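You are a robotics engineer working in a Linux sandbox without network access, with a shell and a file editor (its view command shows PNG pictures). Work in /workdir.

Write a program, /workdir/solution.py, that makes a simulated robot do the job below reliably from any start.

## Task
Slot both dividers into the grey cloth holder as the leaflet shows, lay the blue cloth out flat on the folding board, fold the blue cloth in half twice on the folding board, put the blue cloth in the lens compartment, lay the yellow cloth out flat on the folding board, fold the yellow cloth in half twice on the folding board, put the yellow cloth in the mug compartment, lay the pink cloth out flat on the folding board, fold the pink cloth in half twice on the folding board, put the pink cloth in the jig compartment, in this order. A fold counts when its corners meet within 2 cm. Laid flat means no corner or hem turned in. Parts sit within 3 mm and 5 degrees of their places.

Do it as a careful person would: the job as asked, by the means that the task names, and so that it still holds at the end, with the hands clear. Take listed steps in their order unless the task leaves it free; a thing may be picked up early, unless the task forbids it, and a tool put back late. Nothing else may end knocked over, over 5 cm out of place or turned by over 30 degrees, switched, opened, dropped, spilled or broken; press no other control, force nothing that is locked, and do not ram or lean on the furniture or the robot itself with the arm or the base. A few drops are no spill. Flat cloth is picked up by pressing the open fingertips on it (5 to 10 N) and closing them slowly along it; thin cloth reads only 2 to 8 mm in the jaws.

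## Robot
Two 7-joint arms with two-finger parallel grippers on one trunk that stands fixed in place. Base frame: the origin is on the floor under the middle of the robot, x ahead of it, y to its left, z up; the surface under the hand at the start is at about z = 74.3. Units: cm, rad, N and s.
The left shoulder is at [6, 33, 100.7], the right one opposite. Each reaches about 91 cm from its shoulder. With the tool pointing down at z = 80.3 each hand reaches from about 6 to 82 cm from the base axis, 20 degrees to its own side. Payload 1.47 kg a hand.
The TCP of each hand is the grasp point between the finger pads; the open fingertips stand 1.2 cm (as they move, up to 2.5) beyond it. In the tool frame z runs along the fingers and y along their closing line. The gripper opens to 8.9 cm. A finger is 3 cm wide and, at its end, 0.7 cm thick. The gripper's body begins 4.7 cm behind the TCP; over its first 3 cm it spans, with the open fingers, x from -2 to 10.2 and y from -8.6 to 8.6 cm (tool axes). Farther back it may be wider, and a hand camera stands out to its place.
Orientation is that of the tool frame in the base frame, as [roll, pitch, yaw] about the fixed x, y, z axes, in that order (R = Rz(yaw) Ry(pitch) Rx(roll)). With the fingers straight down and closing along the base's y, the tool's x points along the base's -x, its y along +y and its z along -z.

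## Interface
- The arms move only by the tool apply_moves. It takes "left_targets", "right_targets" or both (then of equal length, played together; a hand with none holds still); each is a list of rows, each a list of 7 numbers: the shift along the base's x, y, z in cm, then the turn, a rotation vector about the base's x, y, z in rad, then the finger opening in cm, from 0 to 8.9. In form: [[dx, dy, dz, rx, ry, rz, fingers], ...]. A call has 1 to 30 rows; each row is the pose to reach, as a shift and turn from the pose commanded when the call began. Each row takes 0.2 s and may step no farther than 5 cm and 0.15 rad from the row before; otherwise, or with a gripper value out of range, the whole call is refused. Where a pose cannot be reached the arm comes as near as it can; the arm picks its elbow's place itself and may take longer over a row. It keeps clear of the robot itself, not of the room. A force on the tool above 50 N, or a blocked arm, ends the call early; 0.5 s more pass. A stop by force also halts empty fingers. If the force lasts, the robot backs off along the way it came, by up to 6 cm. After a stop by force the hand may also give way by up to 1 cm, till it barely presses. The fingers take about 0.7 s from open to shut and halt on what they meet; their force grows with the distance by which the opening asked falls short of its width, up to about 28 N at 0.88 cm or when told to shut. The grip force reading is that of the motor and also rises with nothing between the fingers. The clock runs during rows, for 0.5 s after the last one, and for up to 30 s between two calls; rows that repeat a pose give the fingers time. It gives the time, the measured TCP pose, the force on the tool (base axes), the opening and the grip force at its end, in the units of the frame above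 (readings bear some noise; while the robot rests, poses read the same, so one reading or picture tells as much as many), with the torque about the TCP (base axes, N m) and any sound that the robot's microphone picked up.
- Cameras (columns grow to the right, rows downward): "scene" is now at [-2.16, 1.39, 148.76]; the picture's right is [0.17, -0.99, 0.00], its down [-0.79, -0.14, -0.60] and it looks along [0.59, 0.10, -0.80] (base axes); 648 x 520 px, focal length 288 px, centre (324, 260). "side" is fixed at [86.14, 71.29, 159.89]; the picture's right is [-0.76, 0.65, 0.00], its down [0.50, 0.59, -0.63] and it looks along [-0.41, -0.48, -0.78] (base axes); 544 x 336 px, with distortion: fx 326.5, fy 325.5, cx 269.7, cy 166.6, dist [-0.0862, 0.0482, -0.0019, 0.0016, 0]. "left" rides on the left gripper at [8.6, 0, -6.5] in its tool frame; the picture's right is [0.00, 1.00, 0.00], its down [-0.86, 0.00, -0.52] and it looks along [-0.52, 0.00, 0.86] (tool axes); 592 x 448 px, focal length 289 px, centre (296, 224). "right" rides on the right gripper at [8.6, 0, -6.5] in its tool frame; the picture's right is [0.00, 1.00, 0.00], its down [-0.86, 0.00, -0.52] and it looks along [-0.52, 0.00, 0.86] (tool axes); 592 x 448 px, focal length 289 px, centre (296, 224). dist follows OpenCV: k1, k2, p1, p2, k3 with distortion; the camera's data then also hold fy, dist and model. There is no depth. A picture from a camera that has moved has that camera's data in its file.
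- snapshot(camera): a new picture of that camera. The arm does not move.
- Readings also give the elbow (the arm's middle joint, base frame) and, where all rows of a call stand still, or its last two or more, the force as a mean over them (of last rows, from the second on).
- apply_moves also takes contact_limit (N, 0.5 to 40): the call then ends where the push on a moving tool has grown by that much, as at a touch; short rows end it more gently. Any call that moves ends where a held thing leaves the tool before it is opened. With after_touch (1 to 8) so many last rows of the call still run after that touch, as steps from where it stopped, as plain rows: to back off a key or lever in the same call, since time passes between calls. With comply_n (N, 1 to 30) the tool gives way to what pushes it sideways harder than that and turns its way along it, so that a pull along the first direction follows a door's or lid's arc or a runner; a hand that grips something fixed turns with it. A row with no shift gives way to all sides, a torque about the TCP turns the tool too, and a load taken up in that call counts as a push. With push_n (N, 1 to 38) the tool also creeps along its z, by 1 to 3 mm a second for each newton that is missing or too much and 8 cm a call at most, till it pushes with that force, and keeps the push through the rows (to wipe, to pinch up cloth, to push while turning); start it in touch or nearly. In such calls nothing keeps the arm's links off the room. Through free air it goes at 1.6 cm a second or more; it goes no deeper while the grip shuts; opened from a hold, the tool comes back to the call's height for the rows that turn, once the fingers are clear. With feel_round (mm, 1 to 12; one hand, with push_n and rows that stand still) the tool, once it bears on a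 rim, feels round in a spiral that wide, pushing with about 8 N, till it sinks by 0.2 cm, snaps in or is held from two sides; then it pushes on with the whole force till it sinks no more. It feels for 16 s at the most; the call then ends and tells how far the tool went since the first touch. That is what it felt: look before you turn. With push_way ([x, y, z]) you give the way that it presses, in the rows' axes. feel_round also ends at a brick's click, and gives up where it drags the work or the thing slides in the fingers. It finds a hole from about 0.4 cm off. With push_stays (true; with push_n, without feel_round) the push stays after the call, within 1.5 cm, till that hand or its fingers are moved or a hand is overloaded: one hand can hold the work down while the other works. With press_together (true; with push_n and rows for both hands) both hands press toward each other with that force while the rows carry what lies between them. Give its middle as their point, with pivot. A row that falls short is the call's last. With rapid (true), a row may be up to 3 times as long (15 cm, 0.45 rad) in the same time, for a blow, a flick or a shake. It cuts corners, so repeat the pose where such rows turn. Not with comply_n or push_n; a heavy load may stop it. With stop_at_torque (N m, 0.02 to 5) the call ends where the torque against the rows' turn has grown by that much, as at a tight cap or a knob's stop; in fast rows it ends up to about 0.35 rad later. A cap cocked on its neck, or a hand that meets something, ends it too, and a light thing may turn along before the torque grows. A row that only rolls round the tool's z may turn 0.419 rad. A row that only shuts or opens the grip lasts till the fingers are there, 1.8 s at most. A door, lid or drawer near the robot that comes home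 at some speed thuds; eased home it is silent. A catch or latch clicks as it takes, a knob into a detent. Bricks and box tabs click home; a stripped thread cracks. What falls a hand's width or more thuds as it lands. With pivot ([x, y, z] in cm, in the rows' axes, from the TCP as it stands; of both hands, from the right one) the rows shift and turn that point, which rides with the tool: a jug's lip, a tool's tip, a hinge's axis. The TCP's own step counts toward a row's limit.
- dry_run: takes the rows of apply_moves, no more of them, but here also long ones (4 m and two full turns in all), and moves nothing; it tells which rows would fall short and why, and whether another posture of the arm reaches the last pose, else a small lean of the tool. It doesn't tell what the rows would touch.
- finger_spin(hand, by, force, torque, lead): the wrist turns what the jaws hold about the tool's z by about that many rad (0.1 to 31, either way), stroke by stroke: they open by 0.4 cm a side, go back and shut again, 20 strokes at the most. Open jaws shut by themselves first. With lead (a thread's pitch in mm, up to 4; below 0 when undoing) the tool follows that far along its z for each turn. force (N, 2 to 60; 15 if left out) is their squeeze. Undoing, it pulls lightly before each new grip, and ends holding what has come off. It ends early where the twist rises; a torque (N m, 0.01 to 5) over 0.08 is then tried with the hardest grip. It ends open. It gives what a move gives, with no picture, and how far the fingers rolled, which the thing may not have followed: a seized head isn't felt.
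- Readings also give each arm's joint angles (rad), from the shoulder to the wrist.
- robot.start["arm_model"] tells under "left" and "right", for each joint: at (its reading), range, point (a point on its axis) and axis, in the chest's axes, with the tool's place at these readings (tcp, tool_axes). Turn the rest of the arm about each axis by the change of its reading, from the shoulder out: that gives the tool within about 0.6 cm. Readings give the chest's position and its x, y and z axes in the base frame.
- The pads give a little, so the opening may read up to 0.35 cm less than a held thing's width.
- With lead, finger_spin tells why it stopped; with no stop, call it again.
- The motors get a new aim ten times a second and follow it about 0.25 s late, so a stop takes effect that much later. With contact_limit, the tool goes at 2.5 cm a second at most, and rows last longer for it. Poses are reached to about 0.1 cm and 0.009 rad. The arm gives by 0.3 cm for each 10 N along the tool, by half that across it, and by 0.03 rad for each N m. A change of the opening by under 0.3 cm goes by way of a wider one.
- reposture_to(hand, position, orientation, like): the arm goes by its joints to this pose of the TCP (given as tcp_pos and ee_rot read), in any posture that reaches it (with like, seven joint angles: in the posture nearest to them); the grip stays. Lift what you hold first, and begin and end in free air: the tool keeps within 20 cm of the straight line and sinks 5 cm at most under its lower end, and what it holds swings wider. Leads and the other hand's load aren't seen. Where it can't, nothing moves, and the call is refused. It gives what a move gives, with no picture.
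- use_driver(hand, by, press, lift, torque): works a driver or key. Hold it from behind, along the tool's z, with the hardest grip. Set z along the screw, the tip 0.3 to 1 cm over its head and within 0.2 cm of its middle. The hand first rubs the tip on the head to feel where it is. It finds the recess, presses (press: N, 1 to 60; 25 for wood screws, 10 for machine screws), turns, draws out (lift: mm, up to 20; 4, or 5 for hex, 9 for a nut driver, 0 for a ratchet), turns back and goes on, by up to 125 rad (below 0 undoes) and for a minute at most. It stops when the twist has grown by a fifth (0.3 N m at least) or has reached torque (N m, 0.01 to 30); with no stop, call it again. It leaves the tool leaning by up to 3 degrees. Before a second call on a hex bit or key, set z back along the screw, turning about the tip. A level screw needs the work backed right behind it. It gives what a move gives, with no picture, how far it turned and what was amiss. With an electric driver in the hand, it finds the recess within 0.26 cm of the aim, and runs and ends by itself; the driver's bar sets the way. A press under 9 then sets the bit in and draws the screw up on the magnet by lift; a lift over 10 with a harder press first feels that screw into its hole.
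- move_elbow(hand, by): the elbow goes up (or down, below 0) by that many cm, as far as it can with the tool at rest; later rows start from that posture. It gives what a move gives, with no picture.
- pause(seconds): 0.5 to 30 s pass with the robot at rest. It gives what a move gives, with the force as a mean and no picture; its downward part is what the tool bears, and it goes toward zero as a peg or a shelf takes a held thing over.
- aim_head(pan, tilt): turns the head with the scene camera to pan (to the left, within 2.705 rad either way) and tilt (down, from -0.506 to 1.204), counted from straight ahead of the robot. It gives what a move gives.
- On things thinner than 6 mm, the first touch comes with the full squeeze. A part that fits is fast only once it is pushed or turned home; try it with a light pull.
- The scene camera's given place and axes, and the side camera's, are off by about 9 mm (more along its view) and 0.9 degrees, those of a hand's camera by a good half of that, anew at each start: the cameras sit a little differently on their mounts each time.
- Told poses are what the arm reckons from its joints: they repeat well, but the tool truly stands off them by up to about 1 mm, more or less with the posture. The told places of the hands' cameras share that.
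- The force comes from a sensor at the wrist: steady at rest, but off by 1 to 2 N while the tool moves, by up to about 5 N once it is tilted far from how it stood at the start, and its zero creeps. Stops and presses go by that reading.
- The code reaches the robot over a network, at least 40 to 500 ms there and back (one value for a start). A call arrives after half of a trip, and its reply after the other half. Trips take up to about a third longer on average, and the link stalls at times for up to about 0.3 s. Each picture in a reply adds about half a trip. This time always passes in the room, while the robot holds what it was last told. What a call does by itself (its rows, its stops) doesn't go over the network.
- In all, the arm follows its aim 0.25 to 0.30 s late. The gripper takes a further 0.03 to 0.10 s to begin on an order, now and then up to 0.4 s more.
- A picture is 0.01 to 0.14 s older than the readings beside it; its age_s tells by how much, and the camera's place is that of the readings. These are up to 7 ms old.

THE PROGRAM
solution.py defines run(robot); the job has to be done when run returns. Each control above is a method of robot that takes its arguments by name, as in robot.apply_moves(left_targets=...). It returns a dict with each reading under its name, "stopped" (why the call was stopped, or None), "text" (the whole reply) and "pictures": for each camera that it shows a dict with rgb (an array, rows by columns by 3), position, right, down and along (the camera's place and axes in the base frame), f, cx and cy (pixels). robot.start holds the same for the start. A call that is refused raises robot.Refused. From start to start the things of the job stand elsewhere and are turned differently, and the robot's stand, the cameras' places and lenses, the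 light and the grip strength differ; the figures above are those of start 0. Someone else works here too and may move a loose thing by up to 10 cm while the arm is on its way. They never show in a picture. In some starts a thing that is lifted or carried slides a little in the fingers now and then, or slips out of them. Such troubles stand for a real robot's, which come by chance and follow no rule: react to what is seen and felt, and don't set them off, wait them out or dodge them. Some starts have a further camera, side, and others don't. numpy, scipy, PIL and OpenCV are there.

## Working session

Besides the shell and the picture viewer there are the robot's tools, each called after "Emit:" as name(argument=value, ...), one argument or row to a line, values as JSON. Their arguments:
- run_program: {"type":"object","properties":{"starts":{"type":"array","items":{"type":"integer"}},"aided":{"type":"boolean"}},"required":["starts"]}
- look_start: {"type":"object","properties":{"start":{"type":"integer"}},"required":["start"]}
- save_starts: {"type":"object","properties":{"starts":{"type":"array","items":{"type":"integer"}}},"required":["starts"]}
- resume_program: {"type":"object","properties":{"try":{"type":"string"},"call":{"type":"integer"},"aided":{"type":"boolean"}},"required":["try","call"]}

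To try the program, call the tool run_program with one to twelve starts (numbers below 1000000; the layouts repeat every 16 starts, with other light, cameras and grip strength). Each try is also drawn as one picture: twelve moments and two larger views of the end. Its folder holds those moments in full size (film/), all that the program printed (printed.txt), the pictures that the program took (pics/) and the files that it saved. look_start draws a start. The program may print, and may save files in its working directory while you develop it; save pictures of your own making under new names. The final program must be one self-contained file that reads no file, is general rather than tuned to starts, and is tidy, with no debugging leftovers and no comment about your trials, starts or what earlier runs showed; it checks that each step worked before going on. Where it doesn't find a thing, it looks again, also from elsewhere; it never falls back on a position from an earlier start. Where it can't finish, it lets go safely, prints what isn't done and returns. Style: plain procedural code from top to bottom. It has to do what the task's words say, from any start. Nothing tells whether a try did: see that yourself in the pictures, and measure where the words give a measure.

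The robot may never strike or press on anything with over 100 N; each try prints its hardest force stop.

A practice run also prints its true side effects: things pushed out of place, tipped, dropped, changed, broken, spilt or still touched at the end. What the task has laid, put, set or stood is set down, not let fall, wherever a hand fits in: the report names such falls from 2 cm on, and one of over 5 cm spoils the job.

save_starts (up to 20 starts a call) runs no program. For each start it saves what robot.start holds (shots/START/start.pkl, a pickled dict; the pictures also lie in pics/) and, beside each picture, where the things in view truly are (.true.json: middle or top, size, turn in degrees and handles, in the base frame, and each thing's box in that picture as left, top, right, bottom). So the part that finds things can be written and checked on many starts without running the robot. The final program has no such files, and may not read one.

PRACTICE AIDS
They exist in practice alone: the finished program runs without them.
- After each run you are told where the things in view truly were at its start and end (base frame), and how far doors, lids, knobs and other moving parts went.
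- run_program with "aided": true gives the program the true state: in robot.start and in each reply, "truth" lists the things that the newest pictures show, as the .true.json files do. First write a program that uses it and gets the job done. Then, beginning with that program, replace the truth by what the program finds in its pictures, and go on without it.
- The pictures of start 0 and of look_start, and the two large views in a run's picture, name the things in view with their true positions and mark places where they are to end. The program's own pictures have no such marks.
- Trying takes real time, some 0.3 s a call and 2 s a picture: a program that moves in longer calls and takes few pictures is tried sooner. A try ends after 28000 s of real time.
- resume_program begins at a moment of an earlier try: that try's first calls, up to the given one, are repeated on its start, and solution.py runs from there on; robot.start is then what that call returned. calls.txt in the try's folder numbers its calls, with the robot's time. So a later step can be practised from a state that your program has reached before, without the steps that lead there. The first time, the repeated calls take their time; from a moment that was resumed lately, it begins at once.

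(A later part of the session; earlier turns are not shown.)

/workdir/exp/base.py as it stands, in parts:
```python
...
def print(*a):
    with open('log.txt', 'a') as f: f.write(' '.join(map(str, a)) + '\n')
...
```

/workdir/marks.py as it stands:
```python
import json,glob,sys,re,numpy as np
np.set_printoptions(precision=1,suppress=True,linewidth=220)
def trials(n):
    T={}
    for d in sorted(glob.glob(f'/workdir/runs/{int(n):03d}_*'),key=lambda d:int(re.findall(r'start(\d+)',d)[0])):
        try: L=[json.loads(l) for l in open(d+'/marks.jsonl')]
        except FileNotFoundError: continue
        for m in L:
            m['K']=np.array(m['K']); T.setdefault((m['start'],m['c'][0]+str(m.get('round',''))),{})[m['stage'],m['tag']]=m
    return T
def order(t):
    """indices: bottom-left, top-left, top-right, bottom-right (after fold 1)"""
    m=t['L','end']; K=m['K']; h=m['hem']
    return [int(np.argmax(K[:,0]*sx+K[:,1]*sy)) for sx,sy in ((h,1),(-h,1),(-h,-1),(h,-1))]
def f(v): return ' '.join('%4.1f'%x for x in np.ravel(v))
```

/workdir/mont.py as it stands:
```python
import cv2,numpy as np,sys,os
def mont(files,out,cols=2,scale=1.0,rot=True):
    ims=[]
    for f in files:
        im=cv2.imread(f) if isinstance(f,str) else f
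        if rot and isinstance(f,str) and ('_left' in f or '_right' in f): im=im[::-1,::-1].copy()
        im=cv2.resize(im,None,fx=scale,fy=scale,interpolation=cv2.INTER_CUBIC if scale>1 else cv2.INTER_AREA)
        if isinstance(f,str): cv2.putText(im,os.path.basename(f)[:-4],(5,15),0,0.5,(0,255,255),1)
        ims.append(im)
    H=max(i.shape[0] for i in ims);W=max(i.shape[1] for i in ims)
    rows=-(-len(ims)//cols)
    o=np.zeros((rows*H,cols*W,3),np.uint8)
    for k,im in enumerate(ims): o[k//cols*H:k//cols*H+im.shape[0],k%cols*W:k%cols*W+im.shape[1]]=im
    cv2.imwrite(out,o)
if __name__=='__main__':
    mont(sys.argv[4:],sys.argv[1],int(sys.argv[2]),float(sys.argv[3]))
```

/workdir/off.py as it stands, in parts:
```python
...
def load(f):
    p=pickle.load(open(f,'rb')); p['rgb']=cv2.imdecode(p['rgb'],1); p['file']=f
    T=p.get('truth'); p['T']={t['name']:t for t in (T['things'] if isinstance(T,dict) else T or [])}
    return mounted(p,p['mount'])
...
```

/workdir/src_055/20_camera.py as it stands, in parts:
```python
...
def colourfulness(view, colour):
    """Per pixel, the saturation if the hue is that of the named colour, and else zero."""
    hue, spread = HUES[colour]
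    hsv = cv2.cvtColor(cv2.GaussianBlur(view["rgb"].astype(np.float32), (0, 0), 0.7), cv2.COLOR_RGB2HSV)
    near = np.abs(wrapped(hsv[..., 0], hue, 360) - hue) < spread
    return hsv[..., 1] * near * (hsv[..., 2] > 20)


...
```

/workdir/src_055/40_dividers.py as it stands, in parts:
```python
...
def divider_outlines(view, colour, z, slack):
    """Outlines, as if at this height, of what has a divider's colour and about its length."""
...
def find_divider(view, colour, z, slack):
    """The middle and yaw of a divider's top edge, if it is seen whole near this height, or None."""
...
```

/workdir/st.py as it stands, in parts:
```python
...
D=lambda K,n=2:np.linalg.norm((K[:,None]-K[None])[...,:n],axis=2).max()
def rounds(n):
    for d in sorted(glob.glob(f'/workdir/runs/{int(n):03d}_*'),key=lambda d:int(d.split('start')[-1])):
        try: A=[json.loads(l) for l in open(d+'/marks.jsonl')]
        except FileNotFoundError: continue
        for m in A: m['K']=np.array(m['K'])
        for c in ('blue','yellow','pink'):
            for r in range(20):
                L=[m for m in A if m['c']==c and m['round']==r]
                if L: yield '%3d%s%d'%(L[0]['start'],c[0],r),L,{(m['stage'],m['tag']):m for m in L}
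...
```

```bash
cd /workdir && cat > d43.py <<'EOF'
from st import *
R=[]
for n in sys.argv[1].split(','):
  for d in sorted(glob.glob(f'/workdir/runs/{int(n):03d}_*')):
    try: M=[json.loads(l) for l in open(d+'/marks.jsonl')]
    except FileNotFoundError: continue
    for j,m in enumerate(M):
      if m['tag']!='peel': continue
      k=j+1; H=[]
      while k<len(M) and M[k]['tag']=='hooked':
        h=min(M[k]['hands'].values(),key=lambda h:h[2]); H.append('%.2f:%.2f'%(M[k]['V']['roll'],h[3])); k+=1
      if k==len(M): continue
      d0=D(np.array(m['K'])); kind='4' if d0<6 else '2' if .42<m['open']<.56 else 'x'
      R.append((kind,M[k]['open'],'%s %s:%d%s%d %d>%d %s'%(kind,n,m['start'],m['c'][0],m['round'],100*m['open'],100*M[k]['open'],' '.join(H).replace('0.','.'))))
R=[s for *_,s in sorted(R)]; k=(len(R)+1)//2
for j in range(k): print(' | '.join('%-46s'%s for s in R[j::k]))
EOF
python3 d43.py 52,54,55; grep -n "@edge" runs/055_start230/log.txt | sed -n 5,10p
```

```text
2 55:226y1 52>28 .04:.64 .14:.49 .14:.49       | 4 54:212b0 27>49 .14:.81 .14:.68 .14:.92      
2 54:210b2 52>32 .10:.68 .14:.68 .14:.32       | 4 54:219p0 27>50 .14:.33                      
2 55:229y0 47>32 .00:.22                       | 4 55:239p1 25>50 .14:.33                      
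2 55:234p0 53>32 .04:.29                       | 4 52:198y0 26>51 .14:.68 .14:.76 .14:.32      
2 54:219p1 45>33 .10:.29                       | 4 52:199b0 28>51 .14:.36                      
2 54:217b0 45>53 .14:.21                       | 4 55:224b1 27>51 .14:.40                      
2 54:212b1 45>56 .14:.75 .14:.16               | 4 52:197b0 28>52 .14:.32                      
2 55:224b2 43>59 .14:.24                       | x 55:225b0 27>15 .14:.44                      
2 55:239p1 50>68 .10:.15                       | x 55:238y1 25>20 .14:.85 .14:.48              
2 55:228b0 51>69 .10:.20                       | x 52:193b1 24>21 .14:.36                      
2 55:224b0 50>70 .07:.20                       | x 55:230p1 22>21 .14:.76 .14:.72 .14:.87      
2 55:238y0 48>70 .14:.16                       | x 55:230p0 23>22 .14:.61 .14:.19              
2 52:197b0 52>71 .04:.56 .14:.63 .14:.24       | x 52:193b1 21>23 .14:.33 .14:.82 .14:.26      
2 54:210b0 49>72 .10:.25                       | x 55:230p0 30>23 .14:.72 .14:.19              
2 55:231b1 51>72 .07:.64 .14:.28               | x 55:225b0 15>24 .14:.36 .14:.44 .14:.48      
2 55:226y0 52>73 .10:.23                       | x 55:238y1 20>26 .14:.32 .14:.23              
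2 55:224b1 51>74 .07:.44 .07:.24               | x 55:224b3 63>28 .14:.24                      
2 55:229b1 51>74 .07:.18                       | x 55:234p1 32>30 .14:.64 .14:.64 .14:.88      
2 54:212b0 49>76 .04:.75 .14:.20               | x 52:192y0 60>31 .02:.25                      
2 54:219p0 50>76 .04:.23                       | x 55:228p1 40>31 .14:.70 .14:.31 .14:.51      
2 52:198y0 51>77 .04:.32 .14:.24               | x 55:231b2 23>31 .14:.99 .14:.71 .14:.76      
2 52:199b0 51>78 .10:.24                       | x 54:212b2 57>32 .04:.96 .14:.23              
2 52:200b0 43>78 .07:.21                       | x 55:231b2 31>32 .14:.97 .14:.28              
2 55:239p0 45>80 .14:.68 .07:.15               | x 55:225b1 28>38 .14:.44 .14:.61 .14:.23      
2 52:193b0 51>81 .04:.26                       | x 55:231b0 25>38 .07:.39                      
2 55:228p0 48>81 .14:.20                       | x 54:208b0 30>39 .14:.68 .14:.25              
2 52:207b0 51>83 .04:.65 .14:.23               | x 54:209y0 26>40 .14:.23                      
4 52:197b1 25>32 .14:.24                       | x 55:228p1 28>40 .14:.23                      
4 54:222p1 27>42 .14:.36                       | x 55:229b0 28>42 .14:.52                      
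4 52:200b0 27>43 .10:.61 .14:.55               | x 54:212b2 39>44 .14:.64 .14:.85 .14:.75      
4 55:224b2 27>43 .14:.32                       | x 54:209y0 40>47 .14:.44 .04:.08              
4 54:212b1 28>45 .14:.20                       | x 55:229y0 24>47 .14:.22                      
4 54:217b0 30>45 .14:.21                       | x 52:197b1 32>60 .14:.84 .14:.59 .14:.21      
4 54:219p1 28>45 .14:.92 .14:.92 .14:.68       | x 54:208b0 39>65 .14:.75 .14:.93 .14:.72      
4 55:239p0 28>45 .14:.25                       | x 55:231b0 38>66 .14:.21                      
4 55:228p0 28>48 .14:.31                       | x 54:222p1 42>68 .14:.73 .14:.21              
4 55:238y0 26>48 .14:.32                       | x 55:229b0 42>68 .14:.22                      
450:@edge -1.62 [-9.45, 4.95] [[-5.3, -13.7], [7.1, -11.9], [6.1, 13.8], [-6.8, 12.7]]
459:@edge -0.0 [0.08, -0.09] [[-22.2, 10.6], [-20.9, -1.6], [4.8, -1.8], [4.2, 11.0]]
481:@edge -1.58 [-12.28, -11.71] [[-8.1, -2.5], [5.0, -1.8], [3.7, 11.0], [-7.7, 10.9]]
490:@edge 0.11 [0.7, 0.46] [[-21.4, 0.1], [-22.4, -12.6], [-9.5, -13.9], [-8.1, -0.1]]
499:@edge -0.03 [0.05, -0.19] [[-21.7, -0.2], [-20.9, -12.9], [-8.0, -12.7], [-8.4, 1.0]]
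628:@edge -1.6 [-9.62, 4.84] [[-5.4, -12.2], [7.2, -12.3], [6.4, 13.6], [-6.4, 13.9]]
```

```bash
cd /workdir && python3 lc.py 55:225b:6:22,55:234p:4:11,55:224b:15:11,55:232b:1:5,55:226y:13:6 11 4.0
```

```text
55
```

View /workdir/view/a.png

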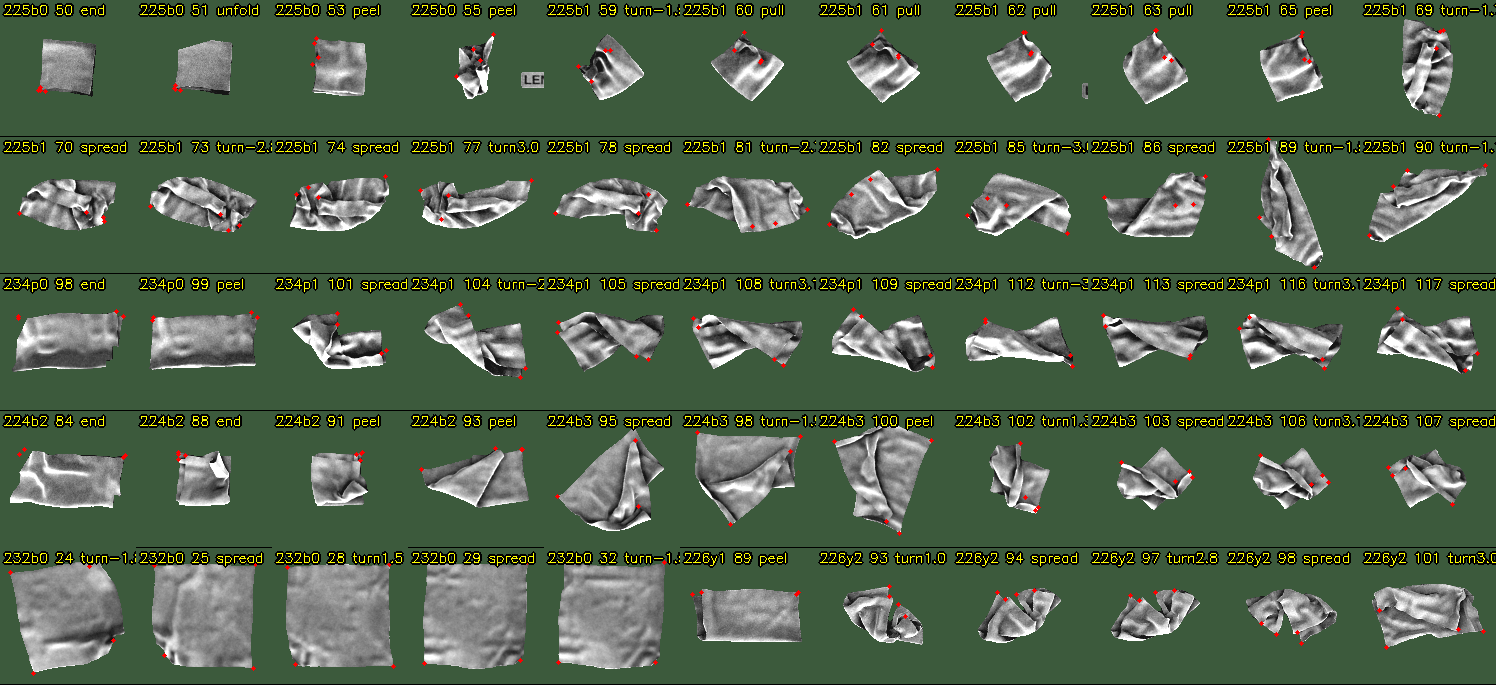

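```bash
cd /workdir && cat src/40_dividers.py
```

```text
# ---------------------------------------------------------------- dividers

def divider_outlines(view, colour, z, slack):
    """Outlines, as if at this height, of what has a divider's colour and about its length."""
    points = level_grid(view["eye"][:2] - (40, 95), view["eye"][:2] + 95, z, 3)
    strength = colourfulness(view, colour) / 0.3
    if colour == "orange":      # its glow tints the table and the dark rack
        strength *= 0.55 * (view["rgb"][..., 0] > 0.33 * np.median(view["rgb"]))
    strength = cv2.morphologyEx(strength, cv2.MORPH_CLOSE, np.ones((5, 5)))
    for outline in patches(resample(view, strength, points)[0] > 1, 100):
        rough = points[outline[:, 1], outline[:, 0], :2]
        short, long = sorted(cv2.minAreaRect(rough.astype(np.float32))[1])
        if short < 12 and abs(long - DIVIDER_LENGTH) < slack:
            fine = level_grid(rough.min(axis=0) - 1, rough.max(axis=0) + 1, z, 20)
            outline = patches(resample(view, strength, fine)[0] > 1, 0)[0]
            yield fine[outline[:, 1], outline[:, 0], :2]


def find_divider(view, colour, z, slack):
    """The middle and yaw of a divider's top edge, if it is seen whole near this height, or None."""
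    for outline in divider_outlines(view, colour, z, slack + 3):
        edge = outline - view["eye"][:2]
        along = np.linalg.svd(edge - edge.mean(axis=0), full_matrices=False)[2][0]
        away = np.array([-along[1], along[0]])
        away *= np.sign(edge.mean(axis=0) @ away)
        u, v = edge @ along, edge @ away
        far = (v > v.mean()) & (np.abs(u - u.mean()) < 13)
        for limit in (0.4, 0.2, 0.1):
            line = np.polyfit(u[far], v[far], 1)
            off = np.abs(np.polyval(line, u) - v)
            far = (v > v.mean()) & (off < max(limit * slack, np.percentile(off, 5)))
        ends = u[off < 0.4 * slack]
        if far.sum() < 400 or abs(np.ptp(ends) - DIVIDER_LENGTH) > slack:
            continue
        mid = (ends.min() + ends.max()) / 2
        middle = view["eye"][:2] + mid * along + (np.polyval(line, mid) - DIVIDER_THICK / 2) * away
        return np.array([*middle, z, bearing(along + line[0] * away)])
    return None


def divider_view(job, frame, slant=0.17):
    """A close look at a divider, from a little before its face."""
    facing = wrapped(frame[3] + np.pi / 2, azimuth(job, "right", frame), np.pi)
    return look_at(job, "right", frame[:3] - np.append(5 * heading(facing), 0), 30, facing, slant * heading(facing))


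def edge_grip(top, yaw, offset, lean, pitch=0.0):
    """The pose that holds an upright divider by its top edge, some way back from its middle."""
    along = np.append(heading(yaw), 0)
    axes = Rotation.from_rotvec(pitch * along).as_matrix() @ tool_axes(pose(top, 0, yaw, lean * along))
    return pose_of(top[:3] - offset * along - [0, 0, 2.6 - lean], axes, yaw, 0)


def plan_divider(job, frame, seat):
    """Hand, grip and seated pose for a divider, with the hand as upright as its reach allows."""
    def comfortable(hand, q):
        return 21 < stretch(job, hand, q) < ARM_LENGTH - 1.2 and abs(q[3] - azimuth(job, hand, q)) < 2.5

    def yaws(hand, place):
        ahead = azimuth(job, hand, place)
        return sorted((wrapped(place[3] + flip, ahead) for flip in (0, np.pi)), key=lambda yaw: abs(yaw - ahead))

    holds = itertools.product(HANDS, (3.5, 5, 6.5, 8, 9.5), np.arange(0, 0.61, 0.1), np.arange(-8, 9) * 0.03)
    for hand, offset, lean, pitch in sorted(holds, key=lambda h: 3 * SIDE[h[0]] + h[1] / 6 + 2 * h[2] + 90 * h[3] ** 2):
        pairs = itertools.product(yaws(hand, frame), yaws(hand, seat))
        for yaw, seat_yaw in sorted(pairs, key=lambda pair: round(abs(pair[0] - pair[1]) / 1.5)):
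            grip, seated = edge_grip(frame, yaw, offset, lean, pitch), edge_grip(seat, seat_yaw, offset, lean)
            if comfortable(hand, grip) and comfortable(hand, dipped(seated, seat, DIP, 0)):
                return hand, grip, seated
    raise Unfinished("it stands out of reach")


def holds_divider(job, hand):
    return abs(job["reply"][hand + "_opening"] - DIVIDER_THICK) < 0.25


def dipped(q, seat, tilt, depth):
    """A seated pose, raised and tipped so that the divider's near end is this deep under the rim."""
    along = np.append(heading(q[3]), 0)
    corner = seat[:3] - DIVIDER_LENGTH / 2 * along - [0, 0, DIVIDER_HEIGHT]
    return changed(swung(q, corner, tilt * np.cross(along, UP)), by=(0, 0, DIVIDER_HEIGHT - depth))


def fetch_divider(job, hand, grip, seated, seat):
    """Pick the divider up and bring it over its slots. True if it is still held there."""
    park(job, [OTHER[hand]])
    ready = changed(grip, opening=2.4)
    move(job, {hand: [changed(ready, by=(*-4 * heading(azimuth(job, hand, grip)), 11)), changed(ready, by=(0, 0, 4))]})
    if not move(job, {hand: ready}, step=1, contact_limit=6):
        return False
    set_fingers(job, [hand], 0, 3)
    if not holds_divider(job, hand):
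        return False
    move(job, {hand: changed(grip, by=(0, 0, 2.5))}, step=0.8)
    along = heading(seated[3])
    offset, lean = (seat - seated[:4])[:2] @ along, seated[4:6] @ along
    over = [edge_grip(seat + [0, 0, 6.5, 0], yaw, offset, lean) for yaw in np.linspace(grip[3], seated[3], 6)]
    move(job, {hand: [changed(grip, z=over[0][2]), *over]}, step=3.5)
    return holds_divider(job, hand)


def pitching_torque(job, hand):
    """The torque on the hand that would turn a held divider in its own plane."""
    return np.array(job["reply"][hand + "_ft_torque"]) @ tool_axes(job["pose"][hand])[:, 1]


def insert_divider(job, hand, seated, seat):
    """Dip the near end into its slot, keep it against the wall and lower the far end into the other."""
    back = -np.append(heading(seated[3]), 0)
    first = changed(dipped(seated, seat, DIP, 1.1), by=-0.3 * back)
    move(job, {hand: changed(first, by=(0, 0, 2.2))}, step=0.7, hold=2)
    free = pitching_torque(job, hand)
    move(job, {hand: first}, step=0.5, hold=2)
    if abs(pitching_torque(job, hand) - free) > 0.24:
        return False
    if move(job, {hand: changed(first, by=1.2 * back)}, step=0.06, contact_limit=3):
        return False
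    shift = (job["pose"][hand] - first)[:3] @ back - 0.3
    level = changed(dipped(seated, seat, 0, 1.3), by=(shift + 0.12) * back)
    move(job, {hand: level}, step=0.2, turn=0.012, push_n=3, push_way=back.tolist())
    level = changed(job["pose"][hand], by=-0.06 * back)
    move(job, {hand: changed(level, z=seated[2] - 0.3)}, step=0.3, comply_n=1.5, contact_limit=12)
    return holds_divider(job, hand) and job["pose"][hand][2] < seated[2] + 0.9


def let_divider_go(job, hand):
    """Open the fingers a little and draw the hand back along them."""
    set_fingers(job, [hand], np.clip(job["reply"][hand + "_opening"] + 1.2, 2.4, WIDE), 3)
    q = job["pose"][hand]
    move(job, {hand: changed(q, by=-4.5 * tool_axes(q)[:, 2])}, step=1.5)
    rise(job, [hand], job["board"][2] + 13)


def set_on_board(job, hand, middle, yaw, aside, goal_yaw):
    """Carry the divider that is held with this middle and yaw to a place on the board, and set it down."""
    rise(job, [hand], job["board"][2] + 10, step=1)
    place = from_frame(job["board"], [0, aside, 0])
    over = changed(commanded(job, hand), by=place[:2] - middle[:2])
    turn = wrapped(job["board"][3] + goal_yaw - yaw, azimuth(job, hand, place) - over[3], np.pi)
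    way = [swung(over, place, angle * UP) for angle in np.linspace(0, turn, 6)]
    move(job, {hand: [*(within_reach(job, hand, q) for q in way), changed(way[-1], z=place[2] + 5.5)]}, step=3.5)
    touch_down(job, hand, place[2] - 1, force=9)


def pressed_home(job, seat):
    """Press on both ends of a divider. True if they are both level with the holder's rim."""
    yaw = wrapped(seat[3] + np.pi / 2, azimuth(job, "right", seat), np.pi)
    rise(job, ["right"], seat[2] + 6)
    for end in (-13, 13):
        over = within_reach(job, "right", pose(seat[:2] + end * heading(seat[3]), seat[2] + 6, yaw))
        move(job, {"right": [over, changed(over, z=seat[2] + 1.2)]})
        top = touch_down(job, "right", seat[2] - 0.7, force=8)
        rise(job, ["right"], seat[2] + 6)
        if top is None or top > seat[2] + 0.38:
            return False
    return True


def sits_in_slots(job, colour, seat):
    frame = find_divider(divider_view(job, seat), colour, seat[2], 1.5)
    if frame is None:
        return False
    askew = abs(wrapped(frame[3] - seat[3], 0, np.pi)) * DIVIDER_LENGTH / 2
    return abs(into_frame(seat, frame[:3])[1]) + askew < 0.55 and pressed_home(job, frame)


def sight_divider(job, colour):
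    """Roughly where a divider is, or None."""
    def finder(view):
        return find_divider(view, colour, job["board"][2] + DIVIDER_HEIGHT, 5)

    park(job)
    frame = head_search(job, finder)
    if frame is None:
        places = from_frame(job["board"], [[16, 0, 0], [16, -20, 0], [16, 20, 0]])
        frame = hand_search(job, finder, [job["holder"][:3], *places])
    return frame


def locate_divider(job, colour):
    """Where a divider stands, from a close look, or None."""
    frame = sight_divider(job, colour)
    for _ in range(3):
        if frame is None:
            break
        view = divider_view(job, frame)
        close = find_divider(view, colour, frame[2], 1.5)
        if close is not None and np.linalg.norm((close - frame)[:2]) < 5:
            return close
        frame = find_divider(view, colour, frame[2], 5)
    return None


def divider_pose(job, colour, frame):
    """A divider's middle and the directions of its length and its top edge, however it lies near a frame; or None."""
    box = np.array(list(itertools.product((-0.5, 0.5), repeat=3))) * (DIVIDER_LENGTH, DIVIDER_HEIGHT, DIVIDER_THICK)
    ways = heading(frame[3] + bearing(heading(np.arange(24) * np.pi / 12) * [[1], [4]]))
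    views = [divider_view(job, frame, slant) for slant in (0.25, -0.05, -0.35)]
    sights = [(view, outline) for view in views for outline in divider_outlines(view, colour, frame[2], 8)]
    if len(sights) < 2:
        return None

    def misfit(x):
        corners = x[:3] + Rotation.from_euler("xyz", x[3:]).apply(box)
        hidden = np.concatenate([(on_level(view, project(view, corners), frame[2])[:, :2] @ ways).max(axis=0)
                                 - (outline @ ways).max(axis=0) for view, outline in sights])
        return np.where(hidden > 0, 0.4 * np.tanh(hidden / 0.4), hidden)

    fits = [least_squares(misfit, [*frame[:2], frame[2] - 2, roll, 0, frame[3]], loss="soft_l1", f_scale=0.2)
            for roll in (-0.8, 0, 0.8, 1.6)]
    best = min(fits, key=lambda fit: fit.cost).x
    middle, (along, up, _) = best[:3], Rotation.from_euler("xyz", best[3:]).as_matrix().T
    patch = level_grid((-1, 0.7), (1, 1.7), 0, 10)[..., :2] @ [along, up]
    solid = [sum(resample(view, colourfulness(view, colour), middle + side * patch)[0].mean(axis=0).min() for view in views)
             for side in (NOTCH[colour], -NOTCH[colour])]
    return middle, along, up if solid[0] < solid[1] else -up


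def grip_across(job, hand, grip):
    """Lower the open fingers on both sides of a divider, to the grip or the ground, and shut them. True if they hold it."""
    park(job, [OTHER[hand]])
    if move(job, {hand: [within_reach(job, hand, changed(grip, by=(0, 0, 14))), changed(grip, by=(0, 0, 6))]}):
        touch_down(job, hand, grip[2], step=0.4)
        set_fingers(job, [hand], 0, 8)
    return job["opening"][hand] == 0 and job["reply"][hand + "_opening"] > 0.15


def between_hands(job):
    """The place across the board that both hands reach well."""
    return np.clip(midline(job), -10, 10)


def retrieve_divider(job, middle, along, up):
    """Bring a fallen divider on to the board; or, if the fingers have no room beside it, slide it away from the walls."""
    yaw, across = bearing(along), unit(np.cross(UP, along))
    width, height = DIVIDER_THICK + DIVIDER_HEIGHT * np.abs([up @ across, up[2]])

    def room(point):
        gaps = [wall_gap(job, point + s * (width / 2 + 1.2) * across) for s in np.linspace(-1, 1, 9)]
        return min(*gaps, 2.0) if point[2] < job["board"][2] + DIVIDER_HEIGHT else 2.0

    def effort(hand, offset):
        point = middle + offset * along
        return max(np.linalg.norm((point - job["shoulder"][hand])[:2]), 66) + abs(offset) / 6 + SIDE[hand] - 9 * room(point)

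    hand, offset = min(itertools.product(HANDS, (0, 4, -4, 7, -7)), key=lambda hold: effort(*hold))
    point, level = middle + offset * along, np.cross(along, np.append(heading(yaw), 0))
    if room(point) < 1.9:
        shift = max((-3.5 * across, 3.5 * across), key=lambda s: wall_gap(job, point + s))
        press = pose(point, point[2] + height / 2, wrapped(yaw + np.pi / 2, azimuth(job, hand, point), np.pi), opening=4)
        slide(job, {hand: [press, changed(press, by=shift)]})
        return
    grip = pose(point, point[2] - min(height / 2 + 1.1, 2.6 - height / 2), wrapped(yaw, azimuth(job, hand, point), np.pi),
                opening=max(width + 0.8, 2.4))
    if grip_across(job, hand, reaching(job, hand, swung(grip, point, -level))):
        move(job, {hand: within_reach(job, hand, changed(swung(job["pose"][hand], point, level), by=(0, 0, 5)))}, step=1)
        set_on_board(job, hand, middle, yaw, between_hands(job), 0)
    let_divider_go(job, hand)


def stand_up(job, middle, along, up):
    """One hand lifts the flat divider and tips it halfway up; the other takes its top edge and stands it on the board."""
    yaw = wrapped(bearing(along), job["board"][3], np.pi)
    ahead = np.append(heading(yaw), 0)
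    taker = "left" if np.cross(ahead, up)[2] > 0 else "right"
    hand, halfway = OTHER[taker], SIDE[taker] * np.pi / 4 * ahead
    if grip_across(job, hand, pose(middle + 3.5 * ahead, job["board"][2] - 1, yaw, opening=DIVIDER_HEIGHT + 1.2)):
        held = changed(job["pose"][hand], by=(0, 0, 7))
        middle = np.append(held[:2] - 3.5 * ahead[:2], job["board"][2] + 7 + DIVIDER_THICK)
        upright = edge_grip(middle + DIVIDER_HEIGHT / 2 * UP, yaw, 3.5, 0.2)
        way = [swung(changed(upright, by=(0, 0, z), opening=2.4), middle, -halfway) for z in (12, 4, 0)]
        if (move(job, {hand: [held, swung(held, middle, halfway)]}, step=1.5) and move(job, {taker: way[:2]})
                and move(job, {taker: way[2]}, step=1, contact_limit=6)):
            set_fingers(job, [taker], 0, 3)
            snap(job, ["scene", taker], "handover")  #D
        if holds_divider(job, taker):
            hand, held = taker, upright
        let_divider_go(job, OTHER[hand])
        park(job, [OTHER[hand]])
        move(job, {hand: held})
        set_on_board(job, hand, middle, yaw, 0, np.pi / 2)
    let_divider_go(job, hand)


def right_divider(job, colour):
    """If a divider has fallen, stand it up again."""
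    for _ in range(6):
        frame = sight_divider(job, colour)
        found = None if frame is None else divider_pose(job, colour, frame)
        if found is None:
            continue
        middle, along, up = found
        log("@pose", rnd(middle), rnd(along), rnd(up)); show(colour + " divider")  #D
        ends = middle + np.outer((-1, 1), DIVIDER_LENGTH / 2 * along)
        height = ends[:, 2].max() - job["board"][2]
        if abs(up[2]) > 0.97 and height < DIVIDER_HEIGHT / 2 + 0.9:
            return
        if height < 0.9 and np.all(np.abs(on_board(job, ends) - (0, between_hands(job))) < (DIVIDER_LENGTH / 2 + 3, 3)):
            stand_up(job, middle, along, up)
        else:
            retrieve_divider(job, middle, along, up)


def slot_divider(job, colour):
    home = job["holder"] + [0, 0, 0, SLOTS[colour]]
    home[2] = job["level"]["right"] + HOLDER_FLOOR + DIVIDER_HEIGHT
    for aside, askew in ((0, 0), (0, 0), (0, 0), (0, 1), (0, -1), (1, 0), (-1, 0), (0, 0), (0, 0)):
        frame = locate_divider(job, colour)
        if frame is not None:
            seat = home + [*0.25 * aside * heading(home[3] + np.pi / 2), 0, 0.015 * askew]
            hand, grip, seated = plan_divider(job, frame, seat)
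            inserted = fetch_divider(job, hand, grip, seated, seat) and insert_divider(job, hand, seated, seat)
            if not inserted and holds_divider(job, hand):
                set_on_board(job, hand, seat, seat[3], 0, np.pi / 2)
            let_divider_go(job, hand)
            park(job, ["left"])
            if inserted and sits_in_slots(job, colour, seat):
                job["slotted"] += 1
                return
        right_divider(job, colour)
    raise Unfinished("it would not go into its slots")
```

```bash
cd /workdir && for d in runs/055_*; do echo $d $(grep -c '!!' $d/log.txt); done | tr '\n' ' '; echo; grep -h '!!' runs/055_*/log.txt | sed 's/.*\[\([a-z_>]*\)\] t=[^!]*!!/\1/' | cut -c1-110 | sed 's/[0-9.]\+/N/g' | sort | uniq -c | sort -rn | head -14; grep -B2 -i 'N on the tool\|force.*stop\|stopped' runs/055_start224/log.txt runs/055_start225/log.txt | cut -c1-330 | head -12
```

```text
runs/055_start224 5 runs/055_start225 15 runs/055_start226 2 runs/055_start228 11 runs/055_start229 13 runs/055_start230 7 runs/055_start231 5 runs/055_start232 0 runs/055_start234 2 runs/055_start237 0 runs/055_start238 10 runs/055_start239 3 
     42 clear_cloth>rise stopped in row N (left hand): the held thing left the tool; the commanded pose is now the mea
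     20 clear_cloth>rise stopped in row N (right hand): the held thing left the tool; the commanded pose is now the me
      4 corners_at>look_at right hand out of reach, approached as far as the arm can: row N (row N: joint N, N at its 
      2 divider_view>look_at right hand out of reach, approached as far as the arm can: row N (row N: joint N, N at it
      1 slot_divider>fetch_divider stopped in row N (right hand): the held thing left the tool; the commanded pose is 
      1 sight_divider>park right hand out of reach, approached as far as the arm can: row N (row N: joint N, N at its 
      1 shove>slide stopped in row N (right hand): the force on the tool passed its limit at N N (the readings are fr
      1 set_down>hover stopped in row N (left hand): the force on the tool passed its limit at N N (the readings are
      1 pull_pleat>work_fingers stopped in row N (left hand): the held thing left the tool; the commanded pose is now 
runs/055_start224/log.txt-  #110 [clear_cloth>rise] t=250.9 | l [56.86, 18.28, 78.99, -0.95, 0.0, -0.0] F=[0.2, 0.2, -0.3] o=0.0 g=22.7 | r [42.2, 7.9, 78.94, -0.95, -0.0, 0.0] F=[0.4, 0.4, -0.5] o=0.0 g=22.2
runs/055_start224/log.txt-  #111 [clear_cloth>rise] t=252.0 | l [56.85, 18.41, 85.27, -0.95, 0.0, -0.0] F=[0.2, 0.1, -0.5] o=0.0 g=22.6 | r [42.19, 7.94, 85.16, -0.95, -0.0, 0.0] F=[0.3, 0.6, -0.5] o=0.0 g=22.1
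runs/055_start224/log.txt:  #112 [set_down>hover] t=255.5 | l [47.1, 18.17, 84.65, 0.61, -0.03, -0.01] F=[0.5, -1.0, 0.6] o=0.0 g=22.9 | r [52.98, 9.12, 84.71, 0.62, 0.03, 0.02] F=[1.3, -0.8, 0.7] o=0.0 g=22.0 !! stopped in row 14 (left hand): the force on the tool passed its limit at 50 N (the readings are from after the stop) 
--
runs/055_start224/log.txt-  #342 [set_down>touch_down] t=728.0 | l [50.18, 13.35, 73.46, 0.02, 0.0, -0.0] F=[0.6, -0.4, 1.4] o=8.52 g=0.3 TOUCH
runs/055_start224/log.txt-  #343 [shove>slide] t=732.9 | l [40.92, 7.93, 73.34, -1.57, 0.01, -0.0] F=[1.6, 0.7, 7.2] o=8.6 g=3.0
runs/055_start224/log.txt:  #344 [clear_cloth>rise] t=734.2 | l [40.73, 7.8, 75.06, -1.57, 0.01, -0.0] F=[-0.3, -0.8, 0.2] o=8.48 g=0.0 !! stopped in row 3 (left hand): the held thing left the tool; the commanded pose is now the measured one
--
runs/055_start224/log.txt-  #377 [set_down>touch_down] t=806.6 | l [49.82, 13.2, 73.75, -1.57, 0.01, -0.0] F=[0.4, -0.8, 3.7] o=8.24 g=1.2 TOUCH
runs/055_start224/log.txt-  #378 [shove>slide] t=809.8 | l [50.06, 19.29, 73.69, -1.58, -0.0, 0.0] F=[0.5, -2.9, 6.7] o=8.32 g=2.4
runs/055_start224/log.txt:  #379 [clear_cloth>rise] t=811.2 | l [50.03, 19.43, 75.98, -1.58, -0.0, 0.0] F=[0.2, -1.1, 0.5] o=8.48 g=0.3 !! stopped in row 4 (left hand): the held thing left the tool; the commanded pose is now the measured one
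--
```

```bash
cd /workdir && grep -B4 -A2 'passed its limit' runs/055_start225/log.txt | cut -c1-250; echo; sed -n 8,62p runs/055_start237/log.txt | cut -c1-175; grep -c 'held thing left' runs/054_*/log.txt | tr '\n' ' ' | sed 's/runs.054_start//g; s/.log.txt//g'
```

```text
  #320 photo p055 right U blue
  #321 [set_down>hover] t=669.2 | r [46.65, -13.25, 84.28, 0.0, 0.0, -0.0] F=[0.4, 0.2, 0.0] o=8.48 g=0.0
  #322 [slide>set_down] t=670.2 | r [46.74, -13.21, 76.87, 0.0, 0.0, -0.0] F=[0.5, 0.3, 0.6] o=8.48 g=0.0
  #323 [set_down>touch_down] t=673.0 | r [46.72, -13.12, 73.36, 0.0, 0.0, 0.0] F=[0.4, -0.3, 1.8] o=8.48 g=0.4 TOUCH
  #324 [shove>slide] t=675.6 | r [47.14, -13.23, 73.09, -0.04, -0.04, -0.01] F=[0.0, -4.7, 3.1] o=8.61 g=5.6 !! stopped in row 9 (right hand): the force on the tool passed its limit at 58 N (the readings are from after the stop); the commanded pose i
  #325 [clear_cloth>rise] t=676.6 | r [47.08, -13.24, 73.91, -0.03, -0.04, -0.01] F=[0.5, -0.3, 0.1] o=8.48 g=0.0 !! stopped in row 3 (right hand): the held thing left the tool; the commanded pose is now the measured one
  #326 [clear_cloth>rise] t=677.8 | r [46.99, -13.36, 85.26, -0.03, -0.04, -0.01] F=[0.3, 0.5, 0.0] o=8.48 g=0.0

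  #8 photo p005 left None
  #9 [views_round>look_at] t=17.9 | l [48.81, -20.54, 101.4, -1.07, 0.11, -0.2] F=[0.1, -0.5, -0.1] o=8.89 g=0.1
  #10 photo p006 left None
  #11 [views_round>look_at] t=21.6 | l [35.53, -26.26, 101.18, 0.23, 0.28, -0.05] F=[0.0, 0.0, -0.4] o=8.89 g=0.1
  #12 photo p007 left None
  #13 [run>survey] t=24.1 | l [39.93, -32.51, 77.22, -0.47, 0.06, -0.13] F=[-0.2, -0.4, -0.5] o=0.0 g=16.5
  #14 [survey>touch_down] t=26.5 | l [40.03, -32.44, 74.43, -0.47, 0.07, -0.13] F=[-0.5, -0.6, 0.6] o=0.0 g=16.8 TOUCH
  #15 [survey>rise] t=28.1 | l [39.93, -32.51, 89.47, -0.47, 0.07, -0.13] F=[-0.1, 0.2, 0.0] o=0.0 g=17.2
  #16 [survey>park] t=31.5 | l [37.08, 3.44, 104.21, -0.76, 0.0, -0.01] F=[-0.5, 0.0, -0.1] o=8.89 g=0.1
  #17 [views_round>look_at] t=34.4 | r [39.33, -30.04, 101.37, -1.29, 0.06, -0.22] F=[-0.2, 0.2, 0.1] o=8.89 g=0.1
  #18 photo p008 right None
  #19 [views_round>look_at] t=38.1 | r [37.57, -44.6, 101.43, 0.01, 0.23, 0.01] F=[-0.1, 0.1, 0.1] o=8.89 g=0.2
  #20 photo p009 right None
  #21 [views_round>look_at] t=40.8 | r [37.25, -20.47, 101.4, 0.01, 0.23, 0.01] F=[-0.1, 0.1, 0.1] o=8.89 g=0.0
  #22 photo p010 right None
  #23 [views_round>look_at] t=44.5 | r [39.36, -34.95, 101.53, 1.32, 0.06, 0.22] F=[0.0, 0.1, 0.1] o=8.89 g=0.0
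  #24 photo p011 right None
  #25 [run>survey] t=46.8 | r [40.03, -32.48, 77.34, 0.62, -0.0, -0.0] F=[0.2, -0.3, 0.4] o=0.0 g=16.6
  #26 [survey>touch_down] t=49.2 | r [40.02, -32.52, 74.3, 0.62, -0.0, -0.0] F=[0.0, -0.2, 0.4] o=0.0 g=16.1 TOUCH
  #27 [survey>rise] t=50.7 | r [40.0, -32.51, 89.25, 0.62, 0.0, -0.0] F=[0.1, 0.0, -0.1] o=0.0 g=16.4
  #28 [views_round>look_at] t=56.0 | r [43.89, -62.46, 93.47, -2.03, -0.1, -0.21] F=[-0.1, 0.0, 0.3] o=8.89 g=0.0
  #29 photo p012 right None
  #30 [views_round>look_at] t=59.5 | r [31.93, -72.21, 93.46, -0.73, 0.17, -0.15] F=[0.0, -0.1, 0.2] o=8.89 g=0.0
  #31 photo p013 right None
  #32 [views_round>look_at] t=62.0 | r [47.93, -54.26, 93.44, -0.73, 0.17, -0.15] F=[-0.1, -0.1, 0.1] o=8.89 g=0.0
  #33 photo p014 right None
  #34 [views_round>look_at] t=65.6 | r [39.64, -67.35, 93.51, 0.58, 0.2, 0.12] F=[-0.1, -0.1, 0.0] o=8.89 g=0.0
  #35 photo p015 right None
  #36 [sight_divider>park] t=69.1 | r [36.98, -67.57, 104.43, -0.85, -0.0, -0.01] F=[-0.3, 0.0, 0.0] o=8.89 g=0.0
  #37 photo p016 scene None
  #38 [divider_view>look_at] t=72.5 | r [44.42, -27.99, 96.41, 0.01, 0.5, 0.01] F=[0.1, -0.1, 0.0] o=8.89 g=0.0
  #39 photo p017 right None
  #40 [divider_view>look_at] t=74.0 | r [45.81, -31.74, 96.43, -0.0, 0.5, -0.0] F=[0.0, 0.3, 0.2] o=8.89 g=0.1
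  #41 photo p018 right None
  #42 [divider_view>look_at] t=75.6 | r [45.71, -31.45, 96.41, -0.0, 0.5, -0.0] F=[0.2, -0.1, 0.1] o=8.89 g=0.1
  #43 photo p019 right None
  #44 [sight_divider>park] t=78.5 | r [36.98, -67.59, 104.35, -0.84, 0.0, 0.0] F=[0.3, -0.2, -0.3] o=8.89 g=0.1
  #45 photo p020 scene None
  #46 [divider_view>look_at] t=81.9 | r [43.08, -27.94, 95.82, 0.0, 0.58, 0.0] F=[-0.1, 0.0, 0.1] o=8.89 g=0.0
  #47 photo p021 right None
  #48 [divider_view>look_at] t=83.8 | r [48.53, -27.93, 97.78, 0.01, 0.28, -0.0] F=[0.1, -0.1, 0.3] o=8.89 g=0.1
  #49 photo p022 right None
  #50 [divider_view>look_at] t=85.7 | r [54.4, -27.88, 98.34, 0.01, -0.02, 0.01] F=[0.0, -0.2, 0.1] o=8.89 g=0.1
  #51 photo p023 right None
  #52 [sight_divider>park] t=88.9 | r [36.9, -67.66, 104.36, -0.84, -0.0, 0.0] F=[0.1, -0.2, -0.1] o=8.89 g=0.1
  #53 photo p024 scene None
  #54 [divider_view>look_at] t=92.3 | r [43.12, -27.83, 95.8, 0.0, 0.58, 0.0] F=[0.2, 0.0, 0.2] o=8.89 g=0.0
  #55 photo p025 right None
  #56 [divider_view>look_at] t=94.2 | r [48.55, -27.92, 97.82, 0.0, 0.28, -0.0] F=[0.0, 0.0, 0.2] o=8.89 g=0.0
  #57 photo p026 right None
  #58 [divider_view>look_at] t=96.1 | r [54.38, -27.89, 98.22, 0.01, -0.02, -0.0] F=[0.0, -0.1, 0.2] o=8.89 g=0.1
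  #59 photo p027 right None
  #60 [sight_divider>park] t=99.3 | r [36.97, -67.55, 104.37, -0.84, 0.01, 0.0] F=[0.4, -0.2, 0.2] o=8.89 g=0.1
  #61 photo p028 scene None
  #62 [divider_view>look_at] t=102.7 | r [43.07, -28.03, 95.7, 0.01, 0.58, 0.0] F=[0.0, 0.1, 0.1] o=8.89 g=0.0
208:2 209:6 210:9 212:7 213:2 214:4 215:4 217:5 219:7 221:5 222:5 223:6 
```

```bash
cd /workdir && cat > t23.py <<'EOF'
from off import *
ims=[]
for n in (17,18):
    p=load(f'runs/055_start237/p{n:03d}.pkl'); s=colourfulness(p,'green')
    ims+=[p['rgb'],np.dstack([np.clip(s*400,0,255)]*2+[255*(s>.3)]).astype(np.uint8)]
    print(find_divider(p,'green',78.8,1.5),find_divider(p,'green',78.8,5),[cv2.minAreaRect(o.astype(np.float32)) for o in divider_outlines(p,'green',78.8,20)])
mont([i[60:330] for i in ims[2:]],'view/a.png',2,1)
EOF
python3 t23.py; grep -n "fetch_divider\|insert_div\|set_on_board" runs/055_start237/log.txt | cut -c1-170 | head -40
```

```text
None [ 59.15 -31.68  78.8    1.57] [((58.56676483154297, -31.68143081665039), (2.049999237060547, 35.5), 0.0)]
None [ 59.02 -31.37  78.8    1.57] [((58.59585952758789, -31.37000846862793), (1.8540680408477783, 35.40000915527344), 0.15570417046546936)]
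98:  #96 [set_on_board>rise] t=150.8 | r [58.46, -32.53, 84.39, -1.51, -0.0, -0.0] F=[0.1, -0.4, -0.7] o=0.39 g=18.0
99:  #97 [retrieve_divider>set_on_board] t=156.4 | r [39.86, -21.54, 79.85, -0.0, -0.0, 0.0] F=[-0.3, -0.1, 0.5] o=0.39 g=18.0
100:  #98 [set_on_board>touch_down] t=158.9 | r [39.9, -21.5, 78.2, -0.0, -0.0, 0.0] F=[-0.2, -0.5, 1.4] o=0.39 g=18.2 TOUCH
108:  #106 [slot_divider>fetch_divider] t=177.0 | r [35.61, -21.72, 80.23, 0.01, -0.0, -0.0] F=[0.0, -0.1, 0.5] o=2.37 g=0.0
109:  #107 [slot_divider>fetch_divider] t=179.3 | r [35.61, -21.83, 76.24, 0.01, -0.0, -0.0] F=[0.0, -0.2, 0.0] o=2.37 g=0.1
110:  #108 [fetch_divider>set_fingers] t=181.1 | r [35.62, -21.82, 76.24, 0.01, -0.0, -0.0] F=[0.1, -0.4, 0.0] o=0.39 g=18.8
111:  #109 [slot_divider>fetch_divider] t=182.6 | r [35.56, -21.71, 78.74, 0.01, 0.0, 0.01] F=[-0.1, -0.4, -1.0] o=0.39 g=18.7
112:  #110 [slot_divider>fetch_divider] t=186.5 | r [39.1, -68.52, 82.85, 0.01, 0.0, -0.0] F=[0.2, -0.1, -0.8] o=0.39 g=18.8
113:  #111 [slot_divider>fetch_divider] t=190.2 | r [42.58, -64.96, 82.81, -1.56, 0.0, 0.0] F=[0.0, -0.3, -0.9] o=0.39 g=19.2
114:  #112 [slot_divider>insert_divider] t=191.4 | r [42.57, -64.97, 83.35, -1.57, 0.0, -0.11] F=[0.1, -0.1, -0.5] o=0.39 g=18.2
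115:  #113 [slot_divider>insert_divider] t=193.5 | r [42.59, -65.03, 81.21, -1.57, 0.0, -0.11] F=[0.2, -2.8, 0.2] o=0.39 g=19.1
116:  #114 [slot_divider>insert_divider] t=195.3 | r [42.61, -65.03, 81.2, -1.57, 0.0, -0.11] F=[0.0, -0.4, -0.9] o=0.39 g=18.6 TOUCH
117:  #115 [slot_divider>insert_divider] t=198.0 | r [42.57, -65.21, 79.64, -1.57, -0.0, 0.0] F=[0.2, -3.6, -0.3] o=0.39 g=19.1
118:  #116 [slot_divider>insert_divider] t=201.0 | r [42.57, -65.22, 76.36, -1.57, -0.0, 0.0] F=[-1.0, -1.5, 5.4] o=0.39 g=19.2
154:  #150 [set_on_board>rise] t=250.7 | r [42.32, -68.98, 84.31, -1.56, -0.0, -0.0] F=[0.0, 0.0, -0.8] o=0.39 g=19.1
155:  #151 [retrieve_divider>set_on_board] t=254.6 | r [39.97, -21.61, 84.35, -1.35, 0.0, 0.01] F=[0.0, -0.1, -0.7] o=0.39 g=19.1
156:  #152 [retrieve_divider>set_on_board] t=258.3 | r [39.91, -21.48, 79.92, 0.0, 0.0, 0.0] F=[0.1, -0.2, -0.7] o=0.39 g=19.4
157:  #153 [set_on_board>touch_down] t=261.5 | r [39.94, -21.48, 77.46, 0.0, -0.0, 0.0] F=[-0.2, -0.1, 0.0] o=0.39 g=19.3 TOUCH
175:  #169 [set_on_board>rise] t=291.2 | r [39.79, -21.71, 84.32, -0.02, 0.0, 0.0] F=[0.0, -0.3, -0.8] o=0.39 g=19.2
176:  #170 [retrieve_divider>set_on_board] t=293.5 | r [40.0, -21.56, 79.89, 0.0, 0.0, 0.0] F=[0.1, 0.1, -0.9] o=0.39 g=19.5
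177:  #171 [set_on_board>touch_down] t=296.5 | r [39.94, -21.53, 77.71, -0.0, -0.0, 0.0] F=[-0.5, -0.2, 1.1] o=0.39 g=19.1 TOUCH
195:  #187 [set_on_board>rise] t=331.6 | r [39.54, -21.43, 84.3, -0.0, -0.0, 0.0] F=[0.0, -0.1, -0.7] o=0.39 g=3.9
196:  #188 [retrieve_divider>set_on_board] t=334.0 | r [40.01, -21.56, 79.81, 0.0, -0.0, 0.0] F=[0.0, -0.3, -0.6] o=0.39 g=4.8
197:  #189 [set_on_board>touch_down] t=337.6 | r [40.04, -21.59, 76.73, 0.0, 0.0, 0.0] F=[-0.7, -0.7, 3.5] o=0.39 g=19.4 TOUCH
215:  #205 [set_on_board>rise] t=368.8 | r [38.54, -21.26, 84.41, -0.06, -0.0, 0.0] F=[0.0, -0.1, -0.6] o=0.39 g=18.4
216:  #206 [retrieve_divider>set_on_board] t=371.1 | r [40.02, -21.59, 79.85, -0.0, 0.0, -0.0] F=[0.1, 0.2, 0.4] o=0.39 g=19.6
217:  #207 [set_on_board>touch_down] t=374.1 | r [40.05, -21.54, 77.77, -0.0, 0.0, -0.0] F=[-0.2, -0.2, 0.6] o=0.39 g=18.5 TOUCH
225:  #215 [slot_divider>fetch_divider] t=393.1 | r [38.25, -21.72, 80.21, 0.01, -0.01, -0.0] F=[0.4, 0.3, -0.3] o=2.39 g=0.0
226:  #216 [slot_divider>fetch_divider] t=395.4 | r [38.26, -21.75, 76.29, 0.01, -0.0, 0.0] F=[0.1, -0.1, 0.0] o=2.39 g=0.0
227:  #217 [fetch_divider>set_fingers] t=396.8 | r [38.28, -21.77, 76.29, 0.01, 0.01, -0.0] F=[0.2, 0.0, 0.1] o=0.39 g=19.3
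228:  #218 [slot_divider>fetch_divider] t=398.3 | r [38.31, -21.77, 78.77, -0.0, -0.0, 0.0] F=[0.0, -0.3, -0.8] o=0.39 g=18.5
229:  #219 [slot_divider>fetch_divider] t=402.9 | r [39.06, -68.42, 82.86, 0.0, -0.0, 0.0] F=[0.0, 0.0, -0.8] o=0.39 g=19.1
230:  #220 [slot_divider>fetch_divider] t=407.4 | r [42.54, -65.0, 82.75, -1.57, 0.0, 0.01] F=[0.1, -0.1, -1.1] o=0.39 g=18.8
231:  #221 [slot_divider>insert_divider] t=408.6 | r [42.55, -64.98, 83.33, -1.57, 0.0, -0.11] F=[0.1, 0.0, -0.8] o=0.39 g=19.0
232:  #222 [slot_divider>insert_divider] t=410.7 | r [42.57, -64.98, 81.23, -1.57, 0.0, -0.1] F=[0.3, -0.7, 1.4] o=0.39 g=19.1
233:  #223 [set_on_board>rise] t=412.2 | r [42.62, -64.96, 84.33, -1.57, 0.0, -0.11] F=[-0.1, -0.1, -0.9] o=0.39 g=18.9
234:  #224 [slot_divider>set_on_board] t=416.6 | r [37.09, -29.79, 84.27, -0.56, 0.09, -0.06] F=[0.0, -0.1, -1.2] o=0.39 g=19.1
235:  #225 [slot_divider>set_on_board] t=421.1 | r [39.87, -35.04, 79.9, 1.57, 0.0, 0.11] F=[0.1, -0.1, -0.6] o=0.39 g=18.7
236:  #226 [set_on_board>touch_down] t=425.4 | r [39.92, -35.06, 76.25, 1.57, 0.0, 0.1] F=[-0.3, 0.3, 1.7] o=0.39 g=19.1 TOUCH
254:  #242 [set_on_board>rise] t=454.8 | r [39.69, -31.54, 84.32, 1.55, -0.0, 0.0] F=[0.2, 0.0, -1.0] o=0.39 g=18.6
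```

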